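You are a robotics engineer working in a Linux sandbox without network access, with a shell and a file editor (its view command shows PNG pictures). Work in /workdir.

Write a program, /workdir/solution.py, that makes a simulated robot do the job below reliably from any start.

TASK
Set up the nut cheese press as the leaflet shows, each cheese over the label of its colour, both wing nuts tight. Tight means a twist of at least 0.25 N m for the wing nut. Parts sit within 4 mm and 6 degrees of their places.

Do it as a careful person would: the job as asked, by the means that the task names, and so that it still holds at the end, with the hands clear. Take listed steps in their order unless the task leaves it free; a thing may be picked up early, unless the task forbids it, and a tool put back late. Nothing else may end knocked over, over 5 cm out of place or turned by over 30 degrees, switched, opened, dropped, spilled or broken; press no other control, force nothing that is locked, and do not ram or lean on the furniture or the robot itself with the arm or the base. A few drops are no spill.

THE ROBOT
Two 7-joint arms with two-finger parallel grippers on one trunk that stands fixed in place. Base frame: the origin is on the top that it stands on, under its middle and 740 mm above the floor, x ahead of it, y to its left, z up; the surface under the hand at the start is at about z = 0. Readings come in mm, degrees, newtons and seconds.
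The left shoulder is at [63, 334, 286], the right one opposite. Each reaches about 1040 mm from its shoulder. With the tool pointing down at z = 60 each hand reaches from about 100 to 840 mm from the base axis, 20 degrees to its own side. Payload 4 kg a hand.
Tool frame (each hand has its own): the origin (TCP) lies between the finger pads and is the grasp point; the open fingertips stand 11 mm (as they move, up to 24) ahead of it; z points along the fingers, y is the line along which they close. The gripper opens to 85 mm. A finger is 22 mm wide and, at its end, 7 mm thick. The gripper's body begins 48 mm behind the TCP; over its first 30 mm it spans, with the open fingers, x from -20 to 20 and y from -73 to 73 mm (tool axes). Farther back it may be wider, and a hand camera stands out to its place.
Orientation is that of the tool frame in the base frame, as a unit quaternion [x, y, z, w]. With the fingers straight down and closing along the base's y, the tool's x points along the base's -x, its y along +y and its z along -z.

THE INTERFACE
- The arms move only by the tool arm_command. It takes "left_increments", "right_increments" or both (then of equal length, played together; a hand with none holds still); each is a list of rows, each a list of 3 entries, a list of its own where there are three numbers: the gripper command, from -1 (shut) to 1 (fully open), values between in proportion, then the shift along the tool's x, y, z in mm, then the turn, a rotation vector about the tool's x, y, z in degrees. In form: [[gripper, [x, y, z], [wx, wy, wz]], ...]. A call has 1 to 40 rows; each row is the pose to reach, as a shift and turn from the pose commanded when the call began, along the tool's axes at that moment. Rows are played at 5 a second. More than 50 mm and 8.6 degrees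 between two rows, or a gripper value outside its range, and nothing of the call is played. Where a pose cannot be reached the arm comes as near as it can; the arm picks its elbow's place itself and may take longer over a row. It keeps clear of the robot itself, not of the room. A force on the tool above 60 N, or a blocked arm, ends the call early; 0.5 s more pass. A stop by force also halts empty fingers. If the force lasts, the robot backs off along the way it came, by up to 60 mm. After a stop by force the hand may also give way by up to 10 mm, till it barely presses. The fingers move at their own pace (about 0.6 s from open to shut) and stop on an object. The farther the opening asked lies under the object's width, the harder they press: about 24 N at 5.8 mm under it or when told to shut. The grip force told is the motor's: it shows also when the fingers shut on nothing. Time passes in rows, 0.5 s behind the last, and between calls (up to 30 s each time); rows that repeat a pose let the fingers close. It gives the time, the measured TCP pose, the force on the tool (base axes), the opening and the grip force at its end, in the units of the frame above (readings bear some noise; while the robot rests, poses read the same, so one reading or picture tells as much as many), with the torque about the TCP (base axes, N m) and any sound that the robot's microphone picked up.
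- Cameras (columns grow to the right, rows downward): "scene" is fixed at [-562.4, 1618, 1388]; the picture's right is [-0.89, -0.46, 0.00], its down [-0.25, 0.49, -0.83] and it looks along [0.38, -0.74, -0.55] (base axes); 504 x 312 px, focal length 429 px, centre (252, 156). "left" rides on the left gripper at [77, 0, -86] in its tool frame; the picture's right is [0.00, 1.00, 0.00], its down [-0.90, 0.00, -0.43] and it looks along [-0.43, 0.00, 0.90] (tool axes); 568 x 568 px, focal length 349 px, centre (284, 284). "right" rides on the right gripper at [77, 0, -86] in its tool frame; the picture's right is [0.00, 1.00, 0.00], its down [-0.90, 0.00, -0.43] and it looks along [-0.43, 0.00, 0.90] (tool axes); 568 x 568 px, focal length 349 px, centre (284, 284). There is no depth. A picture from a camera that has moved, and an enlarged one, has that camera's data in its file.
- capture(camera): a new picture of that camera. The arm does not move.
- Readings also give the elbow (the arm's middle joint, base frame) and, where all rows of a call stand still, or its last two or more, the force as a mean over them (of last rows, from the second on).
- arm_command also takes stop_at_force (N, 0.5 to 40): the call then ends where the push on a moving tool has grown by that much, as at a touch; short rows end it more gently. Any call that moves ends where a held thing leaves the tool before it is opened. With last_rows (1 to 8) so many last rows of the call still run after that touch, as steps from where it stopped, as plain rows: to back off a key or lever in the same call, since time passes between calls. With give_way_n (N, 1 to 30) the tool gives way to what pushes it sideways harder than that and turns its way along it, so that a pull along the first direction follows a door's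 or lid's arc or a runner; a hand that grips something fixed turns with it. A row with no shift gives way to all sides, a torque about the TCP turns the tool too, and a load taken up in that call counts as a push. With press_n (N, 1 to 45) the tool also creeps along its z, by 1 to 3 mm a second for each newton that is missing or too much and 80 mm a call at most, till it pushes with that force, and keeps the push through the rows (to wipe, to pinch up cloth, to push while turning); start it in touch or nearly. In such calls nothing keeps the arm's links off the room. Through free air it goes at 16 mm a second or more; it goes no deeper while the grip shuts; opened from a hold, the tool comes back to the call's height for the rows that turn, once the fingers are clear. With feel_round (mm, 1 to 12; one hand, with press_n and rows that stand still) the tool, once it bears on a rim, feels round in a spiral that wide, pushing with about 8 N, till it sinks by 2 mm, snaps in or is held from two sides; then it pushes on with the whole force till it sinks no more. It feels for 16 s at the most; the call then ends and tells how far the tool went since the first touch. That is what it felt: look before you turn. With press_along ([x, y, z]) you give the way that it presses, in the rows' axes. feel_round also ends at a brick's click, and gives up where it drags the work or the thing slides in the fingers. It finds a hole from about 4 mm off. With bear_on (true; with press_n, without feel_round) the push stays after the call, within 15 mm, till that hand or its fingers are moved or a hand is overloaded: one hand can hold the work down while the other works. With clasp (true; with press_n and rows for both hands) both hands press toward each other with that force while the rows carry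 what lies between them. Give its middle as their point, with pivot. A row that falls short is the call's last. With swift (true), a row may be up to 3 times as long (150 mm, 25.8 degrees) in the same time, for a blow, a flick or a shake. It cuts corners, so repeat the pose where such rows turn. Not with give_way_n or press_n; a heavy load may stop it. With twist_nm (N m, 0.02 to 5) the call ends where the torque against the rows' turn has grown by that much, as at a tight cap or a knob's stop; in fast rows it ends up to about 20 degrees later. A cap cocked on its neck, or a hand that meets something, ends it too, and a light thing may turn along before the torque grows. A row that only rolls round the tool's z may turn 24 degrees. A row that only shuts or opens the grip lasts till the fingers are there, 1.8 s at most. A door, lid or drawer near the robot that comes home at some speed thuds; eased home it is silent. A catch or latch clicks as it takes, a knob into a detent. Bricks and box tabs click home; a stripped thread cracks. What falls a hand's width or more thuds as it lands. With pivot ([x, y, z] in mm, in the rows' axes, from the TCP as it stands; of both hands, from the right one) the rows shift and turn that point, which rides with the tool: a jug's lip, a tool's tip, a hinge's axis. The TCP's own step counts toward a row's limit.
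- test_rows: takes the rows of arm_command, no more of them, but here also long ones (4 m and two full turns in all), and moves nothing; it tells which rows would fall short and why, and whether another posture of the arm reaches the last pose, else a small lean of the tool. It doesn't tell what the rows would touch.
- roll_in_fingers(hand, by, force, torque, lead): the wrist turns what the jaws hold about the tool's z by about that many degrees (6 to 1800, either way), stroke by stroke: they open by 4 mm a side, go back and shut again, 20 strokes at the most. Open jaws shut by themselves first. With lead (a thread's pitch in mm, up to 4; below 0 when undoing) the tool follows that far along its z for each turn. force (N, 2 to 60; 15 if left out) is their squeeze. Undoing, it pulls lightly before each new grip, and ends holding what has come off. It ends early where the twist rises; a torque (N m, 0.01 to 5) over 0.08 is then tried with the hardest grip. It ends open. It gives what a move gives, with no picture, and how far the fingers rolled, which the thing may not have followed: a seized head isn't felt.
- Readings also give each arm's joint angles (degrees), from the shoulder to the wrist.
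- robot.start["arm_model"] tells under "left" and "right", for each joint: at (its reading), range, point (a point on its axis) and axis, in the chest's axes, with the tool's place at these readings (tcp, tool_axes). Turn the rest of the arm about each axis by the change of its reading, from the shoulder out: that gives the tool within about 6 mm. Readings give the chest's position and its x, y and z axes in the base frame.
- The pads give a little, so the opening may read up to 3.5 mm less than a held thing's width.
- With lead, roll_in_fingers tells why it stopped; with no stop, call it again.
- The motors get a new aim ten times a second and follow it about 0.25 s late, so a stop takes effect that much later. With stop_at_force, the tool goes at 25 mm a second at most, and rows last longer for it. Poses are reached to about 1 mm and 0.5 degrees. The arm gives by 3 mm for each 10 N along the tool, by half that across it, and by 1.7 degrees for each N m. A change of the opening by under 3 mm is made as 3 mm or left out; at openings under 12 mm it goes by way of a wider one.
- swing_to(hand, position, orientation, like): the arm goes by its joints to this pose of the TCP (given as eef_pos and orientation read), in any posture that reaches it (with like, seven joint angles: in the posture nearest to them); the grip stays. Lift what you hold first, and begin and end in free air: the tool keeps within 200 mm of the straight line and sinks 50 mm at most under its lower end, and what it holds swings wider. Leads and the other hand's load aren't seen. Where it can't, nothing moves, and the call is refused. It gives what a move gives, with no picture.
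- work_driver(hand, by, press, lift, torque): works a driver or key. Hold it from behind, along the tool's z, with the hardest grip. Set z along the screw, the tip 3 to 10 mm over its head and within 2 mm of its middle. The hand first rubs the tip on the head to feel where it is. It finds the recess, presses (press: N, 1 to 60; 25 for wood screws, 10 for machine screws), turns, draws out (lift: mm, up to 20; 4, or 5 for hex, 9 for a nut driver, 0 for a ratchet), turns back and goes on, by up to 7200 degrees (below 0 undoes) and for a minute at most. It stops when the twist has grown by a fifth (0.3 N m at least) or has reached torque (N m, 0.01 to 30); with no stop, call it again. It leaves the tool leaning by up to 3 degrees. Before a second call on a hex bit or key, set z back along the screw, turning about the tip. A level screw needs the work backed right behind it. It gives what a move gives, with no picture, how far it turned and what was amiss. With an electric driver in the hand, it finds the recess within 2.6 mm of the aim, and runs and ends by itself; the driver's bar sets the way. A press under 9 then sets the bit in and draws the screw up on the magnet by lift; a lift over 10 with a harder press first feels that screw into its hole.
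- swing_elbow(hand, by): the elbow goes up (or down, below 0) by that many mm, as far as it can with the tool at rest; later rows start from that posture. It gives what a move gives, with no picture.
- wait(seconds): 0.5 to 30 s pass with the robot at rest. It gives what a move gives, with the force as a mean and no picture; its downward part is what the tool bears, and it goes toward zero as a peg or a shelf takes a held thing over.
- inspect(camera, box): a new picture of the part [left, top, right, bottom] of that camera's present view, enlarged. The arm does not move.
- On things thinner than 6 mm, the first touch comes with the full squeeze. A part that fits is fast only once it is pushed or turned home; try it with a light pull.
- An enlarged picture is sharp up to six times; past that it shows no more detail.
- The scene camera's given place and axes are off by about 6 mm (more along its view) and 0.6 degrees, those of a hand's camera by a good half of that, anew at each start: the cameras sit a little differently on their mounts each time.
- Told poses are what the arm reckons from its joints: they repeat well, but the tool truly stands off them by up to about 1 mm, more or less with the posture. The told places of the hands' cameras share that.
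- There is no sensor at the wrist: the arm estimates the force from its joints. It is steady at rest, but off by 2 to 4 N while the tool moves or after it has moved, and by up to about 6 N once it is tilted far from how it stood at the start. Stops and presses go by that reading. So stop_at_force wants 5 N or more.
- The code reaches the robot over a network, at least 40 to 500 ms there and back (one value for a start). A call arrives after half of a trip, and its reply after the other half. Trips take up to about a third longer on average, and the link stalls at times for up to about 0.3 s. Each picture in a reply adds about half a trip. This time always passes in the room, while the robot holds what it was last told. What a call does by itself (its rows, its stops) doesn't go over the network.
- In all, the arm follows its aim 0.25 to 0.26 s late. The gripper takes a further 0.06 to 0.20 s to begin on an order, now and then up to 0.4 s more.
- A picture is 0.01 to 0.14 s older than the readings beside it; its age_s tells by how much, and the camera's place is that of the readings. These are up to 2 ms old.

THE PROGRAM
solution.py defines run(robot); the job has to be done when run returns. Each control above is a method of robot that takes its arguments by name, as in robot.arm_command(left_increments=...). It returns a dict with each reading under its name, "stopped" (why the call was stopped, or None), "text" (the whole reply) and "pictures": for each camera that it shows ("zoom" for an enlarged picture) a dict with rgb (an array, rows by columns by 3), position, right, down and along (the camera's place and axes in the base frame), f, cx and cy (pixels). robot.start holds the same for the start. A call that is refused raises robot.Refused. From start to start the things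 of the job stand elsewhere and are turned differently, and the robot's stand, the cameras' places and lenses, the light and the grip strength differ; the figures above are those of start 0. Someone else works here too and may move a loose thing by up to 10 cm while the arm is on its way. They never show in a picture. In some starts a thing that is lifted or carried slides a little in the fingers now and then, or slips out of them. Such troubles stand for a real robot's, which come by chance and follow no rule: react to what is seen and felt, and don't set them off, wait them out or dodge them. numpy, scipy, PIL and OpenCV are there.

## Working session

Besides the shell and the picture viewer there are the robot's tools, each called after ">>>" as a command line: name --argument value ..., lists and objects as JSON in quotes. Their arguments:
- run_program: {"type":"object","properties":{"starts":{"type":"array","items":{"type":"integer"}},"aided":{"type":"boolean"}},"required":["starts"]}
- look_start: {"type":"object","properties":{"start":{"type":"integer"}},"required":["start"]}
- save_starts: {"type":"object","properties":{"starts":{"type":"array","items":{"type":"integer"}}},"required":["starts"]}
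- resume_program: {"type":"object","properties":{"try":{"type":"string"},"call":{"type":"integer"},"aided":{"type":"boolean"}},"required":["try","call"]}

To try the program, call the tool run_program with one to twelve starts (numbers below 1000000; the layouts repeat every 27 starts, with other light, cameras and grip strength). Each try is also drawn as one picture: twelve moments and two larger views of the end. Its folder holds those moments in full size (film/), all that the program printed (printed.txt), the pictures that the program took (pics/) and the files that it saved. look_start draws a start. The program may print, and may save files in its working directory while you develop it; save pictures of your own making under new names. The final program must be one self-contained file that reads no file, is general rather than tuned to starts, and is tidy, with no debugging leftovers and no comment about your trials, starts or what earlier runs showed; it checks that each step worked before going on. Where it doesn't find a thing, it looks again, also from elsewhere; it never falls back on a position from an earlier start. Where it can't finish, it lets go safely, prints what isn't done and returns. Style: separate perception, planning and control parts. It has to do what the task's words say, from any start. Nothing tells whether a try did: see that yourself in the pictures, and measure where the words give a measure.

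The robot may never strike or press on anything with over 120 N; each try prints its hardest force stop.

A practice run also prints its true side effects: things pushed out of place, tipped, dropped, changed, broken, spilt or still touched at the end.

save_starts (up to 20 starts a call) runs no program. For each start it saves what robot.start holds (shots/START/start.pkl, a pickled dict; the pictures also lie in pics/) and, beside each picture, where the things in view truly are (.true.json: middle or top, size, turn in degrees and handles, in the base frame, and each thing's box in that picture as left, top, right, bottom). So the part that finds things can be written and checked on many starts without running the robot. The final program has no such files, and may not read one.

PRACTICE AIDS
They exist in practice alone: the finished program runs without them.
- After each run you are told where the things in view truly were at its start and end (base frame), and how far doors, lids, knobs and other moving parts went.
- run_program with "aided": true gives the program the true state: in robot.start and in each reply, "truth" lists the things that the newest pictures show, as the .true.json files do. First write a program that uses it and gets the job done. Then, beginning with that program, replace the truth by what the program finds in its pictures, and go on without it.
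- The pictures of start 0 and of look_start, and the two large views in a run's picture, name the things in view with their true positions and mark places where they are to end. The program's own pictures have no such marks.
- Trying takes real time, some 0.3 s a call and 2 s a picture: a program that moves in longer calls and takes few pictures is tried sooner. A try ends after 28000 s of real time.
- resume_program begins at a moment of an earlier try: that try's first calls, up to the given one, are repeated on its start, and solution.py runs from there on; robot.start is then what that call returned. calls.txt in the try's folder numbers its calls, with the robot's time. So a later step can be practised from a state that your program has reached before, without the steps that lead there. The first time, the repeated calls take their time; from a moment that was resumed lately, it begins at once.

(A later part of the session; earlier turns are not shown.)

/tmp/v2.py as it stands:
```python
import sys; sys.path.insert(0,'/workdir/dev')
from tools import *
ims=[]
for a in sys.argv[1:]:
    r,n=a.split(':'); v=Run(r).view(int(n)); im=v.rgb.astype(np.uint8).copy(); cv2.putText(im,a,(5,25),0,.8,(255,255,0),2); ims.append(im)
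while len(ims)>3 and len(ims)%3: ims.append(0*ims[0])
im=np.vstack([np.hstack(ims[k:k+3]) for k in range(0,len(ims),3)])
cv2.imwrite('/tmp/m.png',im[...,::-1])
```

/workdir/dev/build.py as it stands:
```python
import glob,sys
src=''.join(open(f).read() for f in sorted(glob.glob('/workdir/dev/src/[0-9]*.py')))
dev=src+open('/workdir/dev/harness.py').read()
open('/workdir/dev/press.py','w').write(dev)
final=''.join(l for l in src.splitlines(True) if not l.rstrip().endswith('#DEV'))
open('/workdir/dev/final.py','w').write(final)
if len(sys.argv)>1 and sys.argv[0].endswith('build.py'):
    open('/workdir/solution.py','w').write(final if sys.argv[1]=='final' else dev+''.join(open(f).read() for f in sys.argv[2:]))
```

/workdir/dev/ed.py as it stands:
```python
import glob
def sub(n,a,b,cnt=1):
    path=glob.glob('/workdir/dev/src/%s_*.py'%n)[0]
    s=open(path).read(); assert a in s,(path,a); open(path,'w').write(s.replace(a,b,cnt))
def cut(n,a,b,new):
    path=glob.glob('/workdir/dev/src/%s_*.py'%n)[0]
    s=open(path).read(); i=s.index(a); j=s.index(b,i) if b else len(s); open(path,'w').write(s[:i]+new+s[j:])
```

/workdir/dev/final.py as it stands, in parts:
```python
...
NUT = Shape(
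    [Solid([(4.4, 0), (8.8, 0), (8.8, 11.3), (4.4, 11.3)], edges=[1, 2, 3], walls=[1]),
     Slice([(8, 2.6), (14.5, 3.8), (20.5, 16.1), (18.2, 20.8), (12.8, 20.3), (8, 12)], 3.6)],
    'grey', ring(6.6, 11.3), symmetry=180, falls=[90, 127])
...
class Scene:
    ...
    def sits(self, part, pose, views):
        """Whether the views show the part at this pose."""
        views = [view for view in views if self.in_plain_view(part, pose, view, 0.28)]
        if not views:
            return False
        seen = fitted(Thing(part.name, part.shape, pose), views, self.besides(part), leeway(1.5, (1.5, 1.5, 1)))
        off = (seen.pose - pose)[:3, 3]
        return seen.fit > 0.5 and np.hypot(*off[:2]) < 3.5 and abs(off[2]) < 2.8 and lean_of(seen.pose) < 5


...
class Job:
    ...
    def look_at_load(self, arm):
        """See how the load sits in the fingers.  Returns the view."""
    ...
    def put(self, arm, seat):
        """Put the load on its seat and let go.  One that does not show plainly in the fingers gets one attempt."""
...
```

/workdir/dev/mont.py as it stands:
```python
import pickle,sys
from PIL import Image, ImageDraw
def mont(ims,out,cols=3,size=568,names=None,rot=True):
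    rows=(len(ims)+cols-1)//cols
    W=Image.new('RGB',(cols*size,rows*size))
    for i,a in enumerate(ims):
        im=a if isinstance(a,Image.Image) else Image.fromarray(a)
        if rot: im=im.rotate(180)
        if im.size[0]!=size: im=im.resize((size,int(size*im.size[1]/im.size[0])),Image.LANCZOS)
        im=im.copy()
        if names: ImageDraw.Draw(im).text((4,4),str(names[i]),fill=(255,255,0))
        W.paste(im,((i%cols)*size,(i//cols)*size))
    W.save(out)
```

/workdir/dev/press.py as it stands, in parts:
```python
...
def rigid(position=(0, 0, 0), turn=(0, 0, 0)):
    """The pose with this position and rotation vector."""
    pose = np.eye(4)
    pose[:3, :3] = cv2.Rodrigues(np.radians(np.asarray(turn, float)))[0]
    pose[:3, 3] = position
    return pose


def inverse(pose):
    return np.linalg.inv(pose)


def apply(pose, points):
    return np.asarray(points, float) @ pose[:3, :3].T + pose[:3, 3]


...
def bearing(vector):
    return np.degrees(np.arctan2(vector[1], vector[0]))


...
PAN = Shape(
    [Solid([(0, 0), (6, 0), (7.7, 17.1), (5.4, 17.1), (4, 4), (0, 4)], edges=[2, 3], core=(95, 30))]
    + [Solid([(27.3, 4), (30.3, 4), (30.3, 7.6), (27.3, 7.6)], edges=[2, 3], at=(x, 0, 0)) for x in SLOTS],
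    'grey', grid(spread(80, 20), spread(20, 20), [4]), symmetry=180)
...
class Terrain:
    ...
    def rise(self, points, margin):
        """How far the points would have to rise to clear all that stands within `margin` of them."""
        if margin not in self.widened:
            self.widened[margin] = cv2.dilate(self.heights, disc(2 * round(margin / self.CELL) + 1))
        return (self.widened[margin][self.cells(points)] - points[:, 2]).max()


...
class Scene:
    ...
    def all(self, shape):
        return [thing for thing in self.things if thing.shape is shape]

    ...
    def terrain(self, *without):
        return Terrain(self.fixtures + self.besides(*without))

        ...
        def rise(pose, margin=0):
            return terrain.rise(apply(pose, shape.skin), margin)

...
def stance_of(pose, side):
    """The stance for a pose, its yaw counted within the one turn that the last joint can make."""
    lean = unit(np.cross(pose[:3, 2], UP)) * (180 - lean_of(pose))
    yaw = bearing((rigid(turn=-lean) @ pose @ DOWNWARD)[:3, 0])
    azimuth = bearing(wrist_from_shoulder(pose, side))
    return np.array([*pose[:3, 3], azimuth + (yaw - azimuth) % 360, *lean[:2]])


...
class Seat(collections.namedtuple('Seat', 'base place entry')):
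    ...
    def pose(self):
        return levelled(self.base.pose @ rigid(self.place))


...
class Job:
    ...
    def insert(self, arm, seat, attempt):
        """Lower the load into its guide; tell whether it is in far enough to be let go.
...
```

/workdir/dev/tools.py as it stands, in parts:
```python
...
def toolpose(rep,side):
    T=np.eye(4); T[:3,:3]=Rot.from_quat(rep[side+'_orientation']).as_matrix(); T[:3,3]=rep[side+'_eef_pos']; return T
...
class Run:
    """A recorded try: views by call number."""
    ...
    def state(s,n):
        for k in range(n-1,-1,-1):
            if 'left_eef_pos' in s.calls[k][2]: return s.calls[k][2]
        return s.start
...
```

```bash
cd /workdir; cat > /tmp/r118.py <<'E'
import sys; sys.path.insert(0,'/workdir/dev')
from tools import *
R=Run('039_start118'); sc=R.scene(20)
for t in sc.things+sc.fixtures: print(t.name,t.pose[:3,3].round(1),round(bearing(t.pose[:3,0]),1),t.fit)
name,kw,r=R.calls[23]; st=R.state(23); T=toolpose(st,'left')
pan=sc.all(PAN)[0]; hold=inverse(pan.pose)@T
ter=sc.terrain(pan)
for row in kw['left_increments']:
    P=T@rigid(row[1],row[2]); pp=P@inverse(hold); pts=apply(pp,PAN.skin)
    print(stance_of(P,'left').round(1),'pan bottom %.1f'%pts[:,2].min(),'x %.0f..%.0f y %.0f..%.0f'%(pts[:,0].min(),pts[:,0].max(),pts[:,1].min(),pts[:,1].max()),[round(float(ter.rise(pts,m)),1) for m in (0,4.5,7.5,13.5,20)])
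print(r['text'])
E
python /tmp/r118.py; python /tmp/v2.py 039_start118:20 039_start118:26 039_start118:2 039_start118:4
```

```text
drip pan [452.8 305.6   4. ] 91.0 0.7458536147717423
slab [372.5 -33.9   0. ] 90.6 0.6785222398131411
drain plate [363.3 304.    4. ] 0.0 0.7320817179096291
drain plate [364.8 219.1   4. ] 0.0 0.7220273172189287
drain plate [361.7 388.7   4. ] 0.0 0.6637200262559468
mould [276.2 302.5   4. ] 0.0 0.8839788663813495
mould [274.7 387.4   4. ] 0.0 0.8802872807301423
mould [277.7 217.6   4. ] 0.0 0.8622308470042686
bar [ 480.4 -321.7   15.3] 89.8 0.9234626182098842
plunger [ 348.8 -236.2    4. ] 0.0 0.7898510646510359
plunger [ 347.9 -406.     4. ] 0.0 0.7475799140966777
plunger [ 348.3 -321.2    4. ] 0.0 0.7258212749404663
cheese [ 270.8 -320.8    4. ] 0.0 0.823842537021914
cheese [ 270.4 -405.6    4. ] 0.0 0.8197811414564787
cheese [ 271.2 -236.1    4. ] 0.0 0.781337223965683
spring [ 418.4 -271.3    4. ] 0.0 0.6727591929516654
spring [490.7  38.4   0. ] 0.0 0.48374101112284923
wing nut [ 418.2 -339.3    4. ] 89.7 0.6355198524015989
wing nut [ 417.9 -413.2    4. ] 89.9 0.65935882264142
tray [368.3 303.7   0. ] 0.9 0.7763324010720668
tray [ 370.9 -321.4    0. ] 179.8 0.7276377894613258
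rails [ 370.9 -321.4    0. ] -0.2 0.0
[453.  303.9  39.7 271.2   5.8   0.2] pan bottom 18.6 x 414..492 y 203..409 [-14.6, -14.6, -14.6, -14.6, -12.5]
[454.  301.   48.6 271.2   5.8   0.2] pan bottom 27.5 x 415..493 y 200..406 [-23.5, -23.5, -23.5, -23.5, -14.5]
[457.2 290.8  50.1 271.2   5.8   0.2] pan bottom 29.0 x 418..496 y 189..396 [-25.0, -25.0, -25.0, -25.0, -16.0]
[461.2 278.3  57.7 271.2   5.8   0.2] pan bottom 36.5 x 422..500 y 177..383 [-32.5, -32.5, -23.6, -23.5, -23.5]
[468.3 256.1  57.7 271.2   5.8   0.2] pan bottom 36.6 x 429..507 y 155..361 [-23.6, -23.6, -23.6, -23.6, -23.6]
[476.5 230.3  57.8 271.2   5.8   0.2] pan bottom 36.6 x 437..515 y 129..335 [-23.6, -23.6, -23.6, -23.6, -23.6]
[480.  207.3  57.8 271.1   5.8   0.2] pan bottom 36.6 x 441..519 y 106..312 [-23.6, -23.6, -23.6, -23.6, -21.2]
[480.1 184.1  57.9 271.1   5.8   0.2] pan bottom 36.7 x 441..519 y 83..289 [-23.7, -23.7, -23.7, -23.7, -21.2]
[480.1 172.2  64.8 271.1   5.8   0.3] pan bottom 43.6 x 441..519 y 71..277 [-30.6, -30.6, -30.6, -30.6, -28.2]
[480.2 161.2  73.2 271.1   5.8   0.3] pan bottom 52.0 x 441..519 y 60..266 [-39.0, -39.0, -39.0, -37.5, -23.8]
[480.2 138.7  73.3 271.1   5.7   0.3] pan bottom 52.0 x 441..519 y 37..244 [-23.9, -23.9, -23.9, -23.9, -23.9]
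[480.3 110.8  73.3 271.1   5.7   0.3] pan bottom 52.0 x 441..519 y 9..216 [-23.9, -23.9, -23.9, -23.9, -23.9]
[480.3  83.   73.4 271.    5.7   0.3] pan bottom 52.0 x 441..519 y -18..188 [-23.9, -23.9, -23.9, -23.9, -23.9]
[480.4  55.2  73.4 271.    5.7   0.3] pan bottom 52.1 x 441..519 y -46..160 [-23.9, -23.9, -23.9, -23.9, -23.9]
[480.4  27.4  73.5 271.    5.7   0.3] pan bottom 52.1 x 441..519 y -74..132 [-23.9, -23.9, -23.9, -23.9, -23.8]
[480.5  -0.5  73.5 271.    5.7   0.3] pan bottom 52.1 x 441..519 y -102..104 [-23.9, -23.9, -23.9, -23.9, -23.8]
[480.5 -25.9  73.6 271.    5.7   0.3] pan bottom 52.2 x 441..519 y -127..79 [-23.9, -23.9, -23.9, -23.8, -23.8]
[477.2 -35.7  73.6 271.    5.7   0.3] pan bottom 52.2 x 438..516 y -137..69 [-23.9, -23.9, -23.9, -23.8, -23.8]
[459.7 -35.8  73.7 271.    5.7   0.3] pan bottom 52.2 x 421..498 y -137..69 [-23.9, -23.9, -23.9, -23.8, -23.8]
[433.3 -35.8  73.7 271.    5.7   0.3] pan bottom 52.3 x 394..472 y -137..69 [-29.1, -29.1, -29.1, -29.1, -23.9]
[410.2 -35.9  71.9 271.    5.7   0.3] pan bottom 50.4 x 371..449 y -137..69 [-27.2, -27.2, -27.2, 105.0, 105.0]
[385.2 -35.9  71.9 271.    5.7   0.3] pan bottom 50.4 x 346..424 y -137..69 [-27.2, -27.2, -24.6, 105.0, 105.0]
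[373.1 -36.   68.4 271.    5.7   0.3] pan bottom 47.0 x 334..412 y -137..69 [-28.0, -25.0, -20.5, 108.5, 108.5]
[373.1 -36.   61.7 271.    5.7   0.3] pan bottom 40.2 x 334..412 y -137..69 [-21.2, -18.2, -14.3, 115.3, 115.3]
time_s: 65.1
left_eef_pos: [376.5, -36.7, 63.5]
left_orientation: [0.711, 0.702, 0.041, -0.036]
left_force: [4.4, -1.0, -0.1]
left_ft_torque: [0.43, -0.48, -0.78]
left_grip_width: 76.4
left_gripper_force: 33.4
left_joint angles: [71.7, 46.1, 33.0, 93.1, -23.5, 52.7, -120.3]
left_elbow: [162.0, 42.1, 575.1]
right_eef_pos: [339.5, -319.8, 135.7]
right_orientation: [0.985, 0.174, -0.003, 0.0]
right_force: [0.9, 0.5, 0.2]
right_ft_torque: [0.01, -0.02, 0.05]
right_grip_width: 85.2
right_gripper_force: 0.1
right_joint angles: [2.7, 12.6, 0.9, 130.4, -0.3, 37.3, 18.4]
right_elbow: [152.1, -331.2, 696.1]
left joints allow a turn about the tool's z of: [360.0, -80.0]
chest position: [0.1, 0.1, 285.8]
chest axes: [[1.0, 0.0, 0.0], [0.0, 1.0, 0.0], [0.0, 0.0, 1.0]]
```

View /workdir/runs/039_start118/film.png

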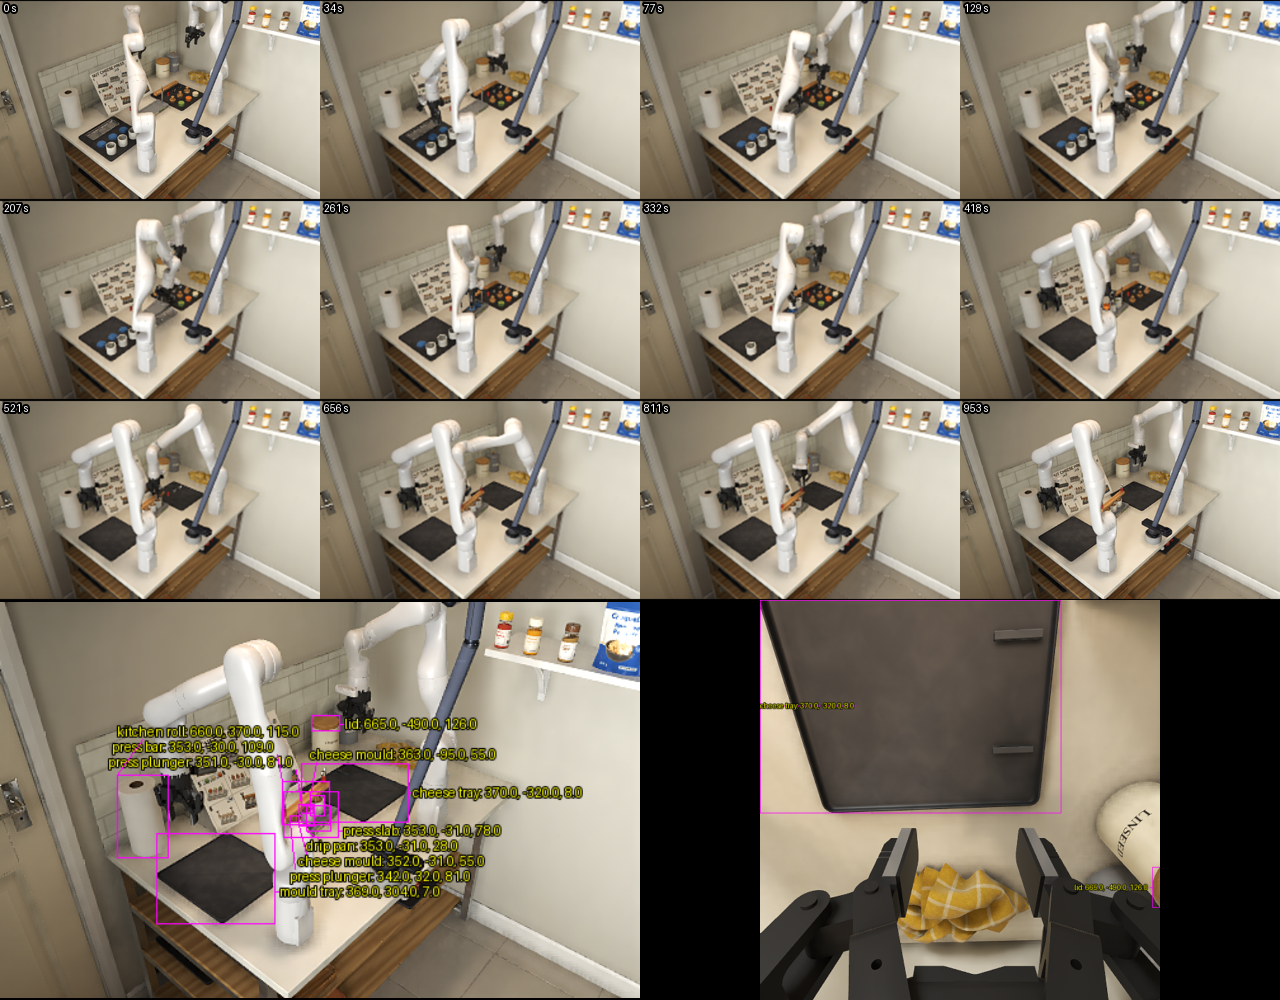

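```bash
cd /workdir; cat dev/src/3_perception.py
```

```text
# ==================================================================================== perception

class Thing:
    """A shape at a pose.  `fit` tells how well pictures bore it out and `tint` in what colour they showed it;
    `credit` is the fit, counted the less the less there was to see."""

    def __init__(self, name, shape, pose):
        self.name, self.shape, self.pose = name, shape, pose
        self.fit, self.credit, self.tint = 0.0, 0.0, np.zeros(2)

    @property
    def middle(self):
        return apply(self.pose, self.shape.middle)

    def contains(self, points):
        return self.shape.contains(apply(inverse(self.pose), points))


def sample(image, pixels, interpolation=cv2.INTER_LINEAR):
    """The image's values at a two-dimensional array of pixel places; zero outside."""
    return cv2.remap(image, (pixels - 0.5).astype(np.float32), None, interpolation)


def slopes_of(rgb):
    smooth = cv2.GaussianBlur(rgb, (0, 0), 0.7)
    return [cv2.Sobel(smooth, -1, dx, 1 - dx, scale=1 / 8) for dx in (1, 0)]


def disc(size):
    return cv2.getStructuringElement(cv2.MORPH_ELLIPSE, (size, size))


class View:
    """A picture from a hand camera.  `mount` is the camera's true pose in the frame of its told pose."""

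    def __init__(self, picture, tool, opening, mount):
        self.rgb = picture['rgb'].astype(np.float32)
        self.focal, self.centre = picture['f'], np.array([picture['cx'], picture['cy']])
        self.told = np.eye(4)
        axes = np.column_stack([picture['right'], picture['down'], picture['along']])
        self.told[:3, :3], self.told[:3, 3] = Rotation.from_matrix(axes).as_matrix(), picture['position']
        self.hand = Thing('hand', hand_shape(round(opening)), tool)
        self.set_mount(mount)
        self.slopes = slopes_of(self.rgb)
        self.grain = (1.2 + 0.012 * cv2.GaussianBlur(self.rgb.mean(2), (0, 0), 3)) ** 2

    def set_mount(self, mount):
        self.mount, self.camera = mount, self.told @ mount
        self.to_camera, self.eye = inverse(self.camera), self.camera[:3, 3]

    def despeckled(self):
        """A copy in which small dark specks, such as herbs in a cheese, make no edges."""
        view = copy.copy(self)
        view.slopes = slopes_of(cv2.morphologyEx(self.rgb, cv2.MORPH_CLOSE, disc(9)))
        return view

    def to_pixels(self, local):
        return self.centre + self.focal * local[..., :2] / np.maximum(local[..., 2:], 1)

    def project(self, points):
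        return self.to_pixels(apply(self.to_camera, points))

    def normals(self, points, tangents):
        along = unit(self.project(points + 0.1 * tangents) - self.project(points))
        return np.column_stack([-along[:, 1], along[:, 0]])

    def in_frame(self, points, border=4):
        pixels = self.project(points)
        return np.all((pixels > border) & (pixels < np.array(self.rgb.shape[1::-1]) - border), axis=-1)

    def pixel_size(self, point):
        return np.linalg.norm(point - self.eye) / self.focal

    def clear(self):
        """A mask of the pixels that the hand does not cover."""
        mask = np.ones(self.rgb.shape[:2], np.float32)
        for solid in self.hand.shape.solids:
            local = apply(self.to_camera @ self.hand.pose, solid.skin(6.0))
            local = local[local[:, 2] > 20]
            if len(local) > 2:
                cv2.fillConvexPoly(mask, cv2.convexHull(self.to_pixels(local).astype(np.int32)), 0)
        return cv2.erode(mask, np.ones((9, 9), np.uint8))

    def tints(self):
        """For each pixel log(red / green) and log(green / blue), with the picture's colour cast taken out."""
        smooth = cv2.GaussianBlur(self.rgb, (0, 0), 1.0)
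        tints = -np.diff(np.log(smooth + 6), axis=2)
        plain = (self.clear > 0) & (smooth.min(2) > 30) & (smooth.max(2) < 245) & (np.abs(tints).max(2) < 0.3)
        cast = np.median(tints[plain], axis=0) if plain.any() else 0
        return (tints - cast) * (smooth.min(2, keepdims=True) < 225)

    def nearest_edges(self, pixels, normals, window):
        """Along each normal: the distance to the likeliest edge, and how clear that edge is (0 to 1)."""
        steps = spread(np.ceil(2 * window + 1), 0.5)
        places = pixels[:, None] + steps[:, None] * normals[:, None]
        gx, gy = (sample(slope, places, cv2.INTER_CUBIC) for slope in self.slopes)
        nx, ny = normals.T[..., None, None]
        across, along = ((gx * nx + gy * ny) ** 2).mean(2), ((gx * ny - gy * nx) ** 2).mean(2)
        clarity = np.maximum(across - 2 * along, 0) / (across + along + sample(self.grain, places) + 1e-3)
        strength = np.sqrt(across)
        peak = (strength >= np.roll(strength, 1, 1)) & (strength > np.roll(strength, -1, 1))
        peak[:, [0, -1]] = False
        best = np.argmax(peak * clarity * np.sqrt(strength) * np.exp(-0.5 * (steps / window) ** 2), axis=1)
        rows, best = np.arange(len(pixels)), np.clip(best, 1, len(steps) - 2)
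        before, top, after = (strength[rows, best + k] for k in (-1, 0, 1))
        fraction = np.clip(0.5 * (after - before) / np.maximum(2 * top - before - after, 1e-6), -0.5, 0.5)
        return steps[best] + 0.5 * fraction, (peak * clarity)[rows, best]


RAY_STEPS = np.concatenate([[0.9, 1.6, 2.5, 3.6], np.arange(5, 60, 2.0), np.arange(60, 260, 3.5)])


def unhidden(points, eye, things):
    """Which of the points none of the things hides from the eye."""
    free = np.ones(len(points), bool)
    distance = np.linalg.norm(eye - points, axis=1)
    steps = np.minimum(RAY_STEPS, distance[:, None] - 45)
    rays = points[:, None] + steps[..., None] * unit(eye - points)[:, None]
    low, high = rays.min((0, 1), initial=np.inf), rays.max((0, 1), initial=-np.inf)
    for thing in things:
        corners = apply(thing.pose, grid(*zip(thing.shape.low, thing.shape.high)))
        if np.all(corners.max(0) > low) and np.all(corners.min(0) < high):
            free[free] = ~thing.contains(rays[free].reshape(-1, 3)).reshape(-1, len(RAY_STEPS)).any(1)
    return free


def visible_edges(thing, view, others):
    """The points and tangents of the thing's edges that the view should show, in the thing's frame."""
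    points, tangents = thing.shape.edges(apply(inverse(thing.pose), view.eye))
    world = apply(thing.pose, points)
    seen = view.in_frame(world)
    seen[seen] = unhidden(world[seen], view.eye, [thing, view.hand, *others])
    return points[seen], tangents[seen]


def edge_gaps(thing, view, points, tangents, window):
    """For each edge point: its gap to the picture's edge, that edge's clarity, and how the gap answers
    to a shift and turn of the thing and to a shift and turn of the camera."""
    world = apply(thing.pose, points)
    pixels, normals = view.project(world), view.normals(world, tangents @ thing.pose[:3, :3].T)
    gap, clarity = view.nearest_edges(pixels, normals, window)
    shift = np.column_stack([((view.project(world + 0.1 * axis) - pixels) * normals).sum(1) / 0.1
                             for axis in np.eye(3)])
    axes = view.camera[:3, :3]
    of_thing = np.hstack([shift, np.radians(np.cross(world - thing.middle, shift))])
    of_camera = -np.hstack([shift @ axes, np.radians(np.cross(world - view.eye, shift)) @ axes])
    return gap, clarity, of_thing, of_camera


TINTS = {'grey': [(0, 0)], 'blue': [(-0.36, -0.35)], 'wood': [(0.24, 0.35)], 'red': [(0.8, 0.05)],
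         'cheese': [(-0.13, 0.47), (0.01, 0.13), (0.45, 0.6)]}


def likeness(tints, colour):
    """How near the tints lie to the named colour, from 0 to 1."""
    return np.max([np.exp(-0.5 * ((tints - tint) ** 2).sum(-1) / (0.13 + 0.15 * np.hypot(*tint)) ** 2)
                   for tint in TINTS[colour]], axis=0)


def tints_at(points, views, things):
    """The tints that the views show at those of the points that the things leave in sight."""
    tints = [np.zeros((0, 2))]
    for view in views:
        seen = points[view.in_frame(points) & unhidden(points, view.eye, [view.hand, *things])]
        if len(seen):
            tints.append(sample(view.tints, view.project(seen)[None])[0])
    return np.vstack(tints)


def evenly(directions, sharpness=2):
    """Weights with which each direction counts the same, however many edge points share it."""
    return 1 / ((directions @ directions.T) ** sharpness).sum(1)


def leeway(shift=0.0, turn=0.0, axes=np.eye(3)):
    """How far a pose may be off: shifts along three axes and turns about them, as a matrix."""
    return block_diag(axes * shift, axes * turn)


def refine(things, views, others, freedom, windows, mount_freedom=leeway()):
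    """Move the things, within their freedom, till their edges lie on those in the pictures; set their fits.

    Edges are sought within each of the `windows` (pixels) in turn.  With `mount_freedom` the camera's
    seat on the hand is corrected too.
    """
    scale = block_diag(*[freedom] * len(things), mount_freedom)
    poses, mounts = [thing.pose for thing in things], [view.mount for view in views]
    sights = [(k, view, *visible_edges(thing, view, [other for other in (*things, *others) if other is not thing]))
              for k, thing in enumerate(things) for view in views]
    sights = [sight for sight in sights if len(sight[2]) > 8]
    for thing in things:
        thing.fit = thing.credit = 0.0
    if not sights:
        return
    owner = np.concatenate([np.full(len(points), k) for k, _, points, _ in sights])
    share = np.concatenate([np.full(len(points), min(1, 60 / len(points))) for _, _, points, _ in sights])
    state = np.zeros(len(scale))
    for window in windows:
        found = [edge_gaps(things[k], view, points, tangents, window) for k, view, points, tangents in sights]
        gap, clarity, of_thing, of_camera = map(np.concatenate, zip(*found))
        slope = np.hstack([of_thing * (owner == k)[:, None] for k in range(len(things))] + [of_camera]) @ scale
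        step = np.zeros(len(scale))
        for _ in range(4):
            weight = share * clarity / (1 + ((gap - slope @ step) / (0.6 * window)) ** 2)
            normal = slope.T @ (slope * weight[:, None]) + np.eye(len(scale))
            step = np.linalg.solve(normal, slope.T @ (weight * gap) - state)
        state += step
        *moves, seat = (scale @ state).reshape(-1, 2, 3)
        for thing, pose, move in zip(things, poses, moves):
            thing.pose = nudged(pose, *move, thing.shape.middle)
        for view, mount in zip(views, mounts):
            view.set_mount(mount @ rigid(*seat))
    agreement = clarity * np.exp(-0.5 * ((gap - slope @ step) / 1.2) ** 2)
    for k in np.unique(owner):
        thing, own = things[k], owner == k
        tints = tints_at(apply(thing.pose, thing.shape.paint), views, [*things, *others])
        colour = min(1, 0.3 + 1.4 * likeness(tints, thing.shape.colour).mean()) if len(tints) else 1
        thing.tint = np.median(tints, axis=0) if len(tints) else thing.tint
        thing.fit = colour * agreement[own].mean()
        thing.credit = thing.fit
        if thing.shape is NUT:      # seen from above its wings match any straight rim
            thing.credit = colour * np.average(agreement[own], weights=evenly(unit(of_thing[own, :3]), 8))
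        thing.credit *= min(1, 0.4 + 0.6 * own.sum() / len(thing.shape.edges(1000 * UP)[0]))


GOOD_FIT = 0.42


def fitted(thing, views, others, freedom, guesses=None):
    """A copy of the thing, refined from its pose and, unless that fits well, from other guesses.

    A guess is a shift and a turn; left out, they are the steps to the bounds of the freedom.
    """
    if guesses is None:
        guesses = [sign * step for step in freedom.T if step.any() for sign in (1, -1)]
    window = max(3, 2 / min(view.pixel_size(thing.middle) for view in views))
    best = None
    for step in [np.zeros(6), *guesses]:
        trial = Thing(thing.name, thing.shape, nudged(thing.pose, *np.reshape(step, (2, 3)), thing.shape.middle))
        refine([trial], views, others, freedom, np.geomspace(window, 1.5, 4))
        refine([trial], views, others, freedom / 3, (1.2, 1))
        if best is None or trial.fit > best.fit + 0.02:
            best = trial
        if best.fit > 0.7 and thing.shape is not BAR:
            break
    return best


def as_held(part, view, others):
    """The part as the picture shows it between the fingers.

    It may have slid down or swung; failing that it may have rolled or, if it is the pan, slid along its length.
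    """
    def guess(along, roll, swing, slide):
        turn = axes @ (roll, swing, 0)
        middle = apply(rigid(pad, turn), part.middle - pad + along * part.pose[:3, 0] - slide * UP)
        return (*middle - part.middle, *turn)

    axes, pad = view.hand.pose[:3, :3], apply(view.hand.pose, 19 * UP)
    sideways, twist = {BAR: (0.5, 0.5), NUT: (0.15, 3)}.get(part.shape, (0.15, 0))
    swings, slides = (0, 7, -7, 14, -14), (0, 3.5, 7, 10.5, 14)
    rare = grid(spread(45, 5), [0], [0], slides[:3]) if part.shape is PAN else grid([0], swings[1:], swings, slides)
    for loose, ways in enumerate((grid([0], [0], swings, slides), rare)):
        freedom = leeway((0.8, sideways + loose, 1.5), (2 * loose, 1, twist), axes)
        guesses = list(itertools.starmap(guess, ways))
        if part.shape is CHEESE:
            seen = fitted(fitted(part, [view.despeckled()], others, freedom, guesses), [view], others, freedom / 3, [])
        else:
            seen = fitted(part, [view], others, freedom, guesses)
        if seen.fit > (0.57 if part.shape is PAN else GOOD_FIT):
            break
    if part.shape is BAR:       # the pads keep it square, whatever slight twist the picture shows
        twist = wrapped(bearing(seen.pose[:3, 0] @ axes), 180)
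        seen.pose = nudged(seen.pose, 0, -twist * axes[:, 2], apply(inverse(seen.pose), view.eye))
    return seen
```

```bash
cd /workdir; grep -h "MISHAP" runs/0[2-3][0-9]_start*/log.txt | sed 's/^#[0-9]* //' | cut -c1-70 | sort | uniq -c | sort -rn | head -30; echo; grep -H "MISHAP.*\(missed\|met something\)" runs/0[2-3][0-9]_start*/log.txt | cut -c1-140
```

```text
     12 MISHAP the fingers have no room at the drip pan
     10 MISHAP the fingers missed the wing nut
      9 MISHAP things do not stay in their places
      9 MISHAP the fingers have no room at the spring
      8 MISHAP the fingers have no room at the cheese
      7 MISHAP the fingers missed the cheese
      6 MISHAP the fingers missed the drain plate
      6 MISHAP DRILL drop of the spring
      6 MISHAP DRILL drop of the cheese
      5 MISHAP the cheese is not where it was
      5 MISHAP DRILL drop of the plunger
      4 MISHAP the plunger is not where it was
      4 MISHAP the arm has fallen short
      4 MISHAP stopped in row 3 (right hand): the held thing left the tool; th
      4 MISHAP DRILL drop of the wing nut
      4 MISHAP DRILL drop of the mould
      4 MISHAP DRILL drop of the drain plate
      3 MISHAP the spring is not where it was
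      3 MISHAP the mould is not where it was
      3 MISHAP the fingers missed the spring
      3 MISHAP the fingers missed the drip pan
      3 MISHAP the cheese slipped out
      3 MISHAP DRILL drop of the drip pan
      3 MISHAP DRILL drop of the bar
      2 MISHAP the press is not where it was
      2 MISHAP the fingers have no room at the drain plate
      1 MISHAP the wing nut is not where it was
      1 MISHAP the fingers missed the plunger
      1 MISHAP the fingers met something at the mould
      1 MISHAP the fingers met something at the drip pan

runs/020_start40/log.txt:#35 MISHAP the fingers missed the spring
runs/024_start57/log.txt:#75 MISHAP the fingers met something at the drip pan
runs/024_start57/log.txt:#115 MISHAP the fingers missed the drip pan
runs/024_start57/log.txt:#130 MISHAP the fingers missed the drip pan
runs/024_start57/log.txt:#159 MISHAP the fingers missed the drip pan
runs/024_start59/log.txt:#220 MISHAP the fingers missed the wing nut
runs/024_start60/log.txt:#90 MISHAP the fingers met something at the mould
runs/025_start22/log.txt:#115 MISHAP the fingers missed the cheese
runs/025_start22/log.txt:#137 MISHAP the fingers missed the cheese
runs/025_start22/log.txt:#147 MISHAP the fingers missed the cheese
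runs/025_start22/log.txt:#157 MISHAP the fingers missed the cheese
runs/025_start26/log.txt:#35 MISHAP the fingers missed the drain plate
runs/025_start26/log.txt:#320 MISHAP the fingers missed the wing nut
runs/025_start26/log.txt:#335 MISHAP the fingers missed the wing nut
runs/025_start26/log.txt:#349 MISHAP the fingers missed the wing nut
runs/025_start26/log.txt:#363 MISHAP the fingers missed the wing nut
runs/025_start26/log.txt:#377 MISHAP the fingers missed the wing nut
runs/025_start26/log.txt:#391 MISHAP the fingers missed the wing nut
runs/025_start26/log.txt:#405 MISHAP the fingers missed the wing nut
runs/025_start26/log.txt:#419 MISHAP the fingers missed the wing nut
runs/025_start26/log.txt:#433 MISHAP the fingers missed the wing nut
runs/025_start55/log.txt:#145 MISHAP the fingers missed the plunger
runs/025_start57/log.txt:#58 MISHAP the fingers missed the drain plate
runs/035_start25/log.txt:#10 MISHAP the fingers missed the spring
runs/037_start102/log.txt:#102 MISHAP the fingers met something at the cheese
runs/037_start104/log.txt:#47 MISHAP the fingers missed the drain plate
runs/037_start107/log.txt:#144 MISHAP the fingers missed the cheese
runs/037_start107/log.txt:#179 MISHAP the fingers missed the cheese
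runs/038_start107/log.txt:#10 MISHAP the fingers missed the cheese
runs/039_start117/log.txt:#35 MISHAP the fingers missed the drain plate
runs/039_start119/log.txt:#203 MISHAP the fingers missed the spring
runs/039_start120/log.txt:#35 MISHAP the fingers missed the drain plate
runs/039_start122/log.txt:#35 MISHAP the fingers missed the drain plate
```

```bash
cd /workdir; cp -r dev/src dev/src_040; python - <<'E'
import sys; sys.path.insert(0,'/workdir/dev')
from ed import *
sub(7,"""            return False
        self.put(arm, seat)
        return part.shape is NUT""","""            return False
        if part.shape is PAN:       # it has to pass between the rods, with little room at its ends
            self.look_at_load(arm)
        self.put(arm, seat)
        return part.shape is NUT""")
E
python dev/build.py dev; awk 'length>120' dev/final.py; python -m py_compile solution.py dev/final.py && echo ok; grep -n "_CAP =" solution.py; timeout 300 python /tmp/t11.py 3 | tail -8
```

```text
ok
1939:_TRUTH = []; _CAP = 1800
#0    r t=703.5 n=14 [ 344.8 -137.1  166.9  304.1    0.    -0. ] e [-0. -0.  0.] [ 0. -0. -0.] w 52.00 10 F [0 0 0] Tz 0 sw -0 q7 60 
#0    r t=704.2 n=1 [ 344.8 -137.1  166.9  304.1    0.    -0. ] e [-0. -0.  0.] [ 0. -0. -0.] w 17.60 10 F [0 0 0] Tz 0 sw -0 q7 60 
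#0 nut [ 344.76 -137.11  139.83] 124.11 [ 0.    0.   -0.62]
#0    r t=709.7 n=25 [ 344.8 -137.1  166.3  124.1    0.    -0. ] e [-0. -0.  0.] [-0. -0. -0.] w 17.60 10 F [0 0 0] Tz 0 sw -0 q7 60 twist_nm
#0    r t=710.6 n=2 [ 344.8 -137.1  166.3  124.1    0.    -0. ] e [-0. -0.  0.] [-0. -0. -0.] w 52.00 10 F [0 0 0] Tz 0 sw -0 q7 60 
#0    r t=711.3 n=1 [ 344.8 -137.1  166.3  124.1    0.    -0. ] e [-0. -0.  0.] [-0. -0. -0.] w 17.60 10 F [0 0 0] Tz 0 sw -0 q7 60 
#0    r t=714.0 n=11 [ 344.8 -137.1  166.3  109.1    0.    -0. ] e [-0. -0.  0.] [-0. -0. -0.] w 17.60 10 F [0 0 0] Tz 0 sw -0 q7 60 twist_nm
#0    r t=715.3 n=4 [ 344.8 -137.1  221.3  109.1    0.    -0. ] e [-0. -0.  0.] [-0. -0. -0.] w 52.00 10 F [0 0 0] Tz 0 sw -0 q7 60 
```

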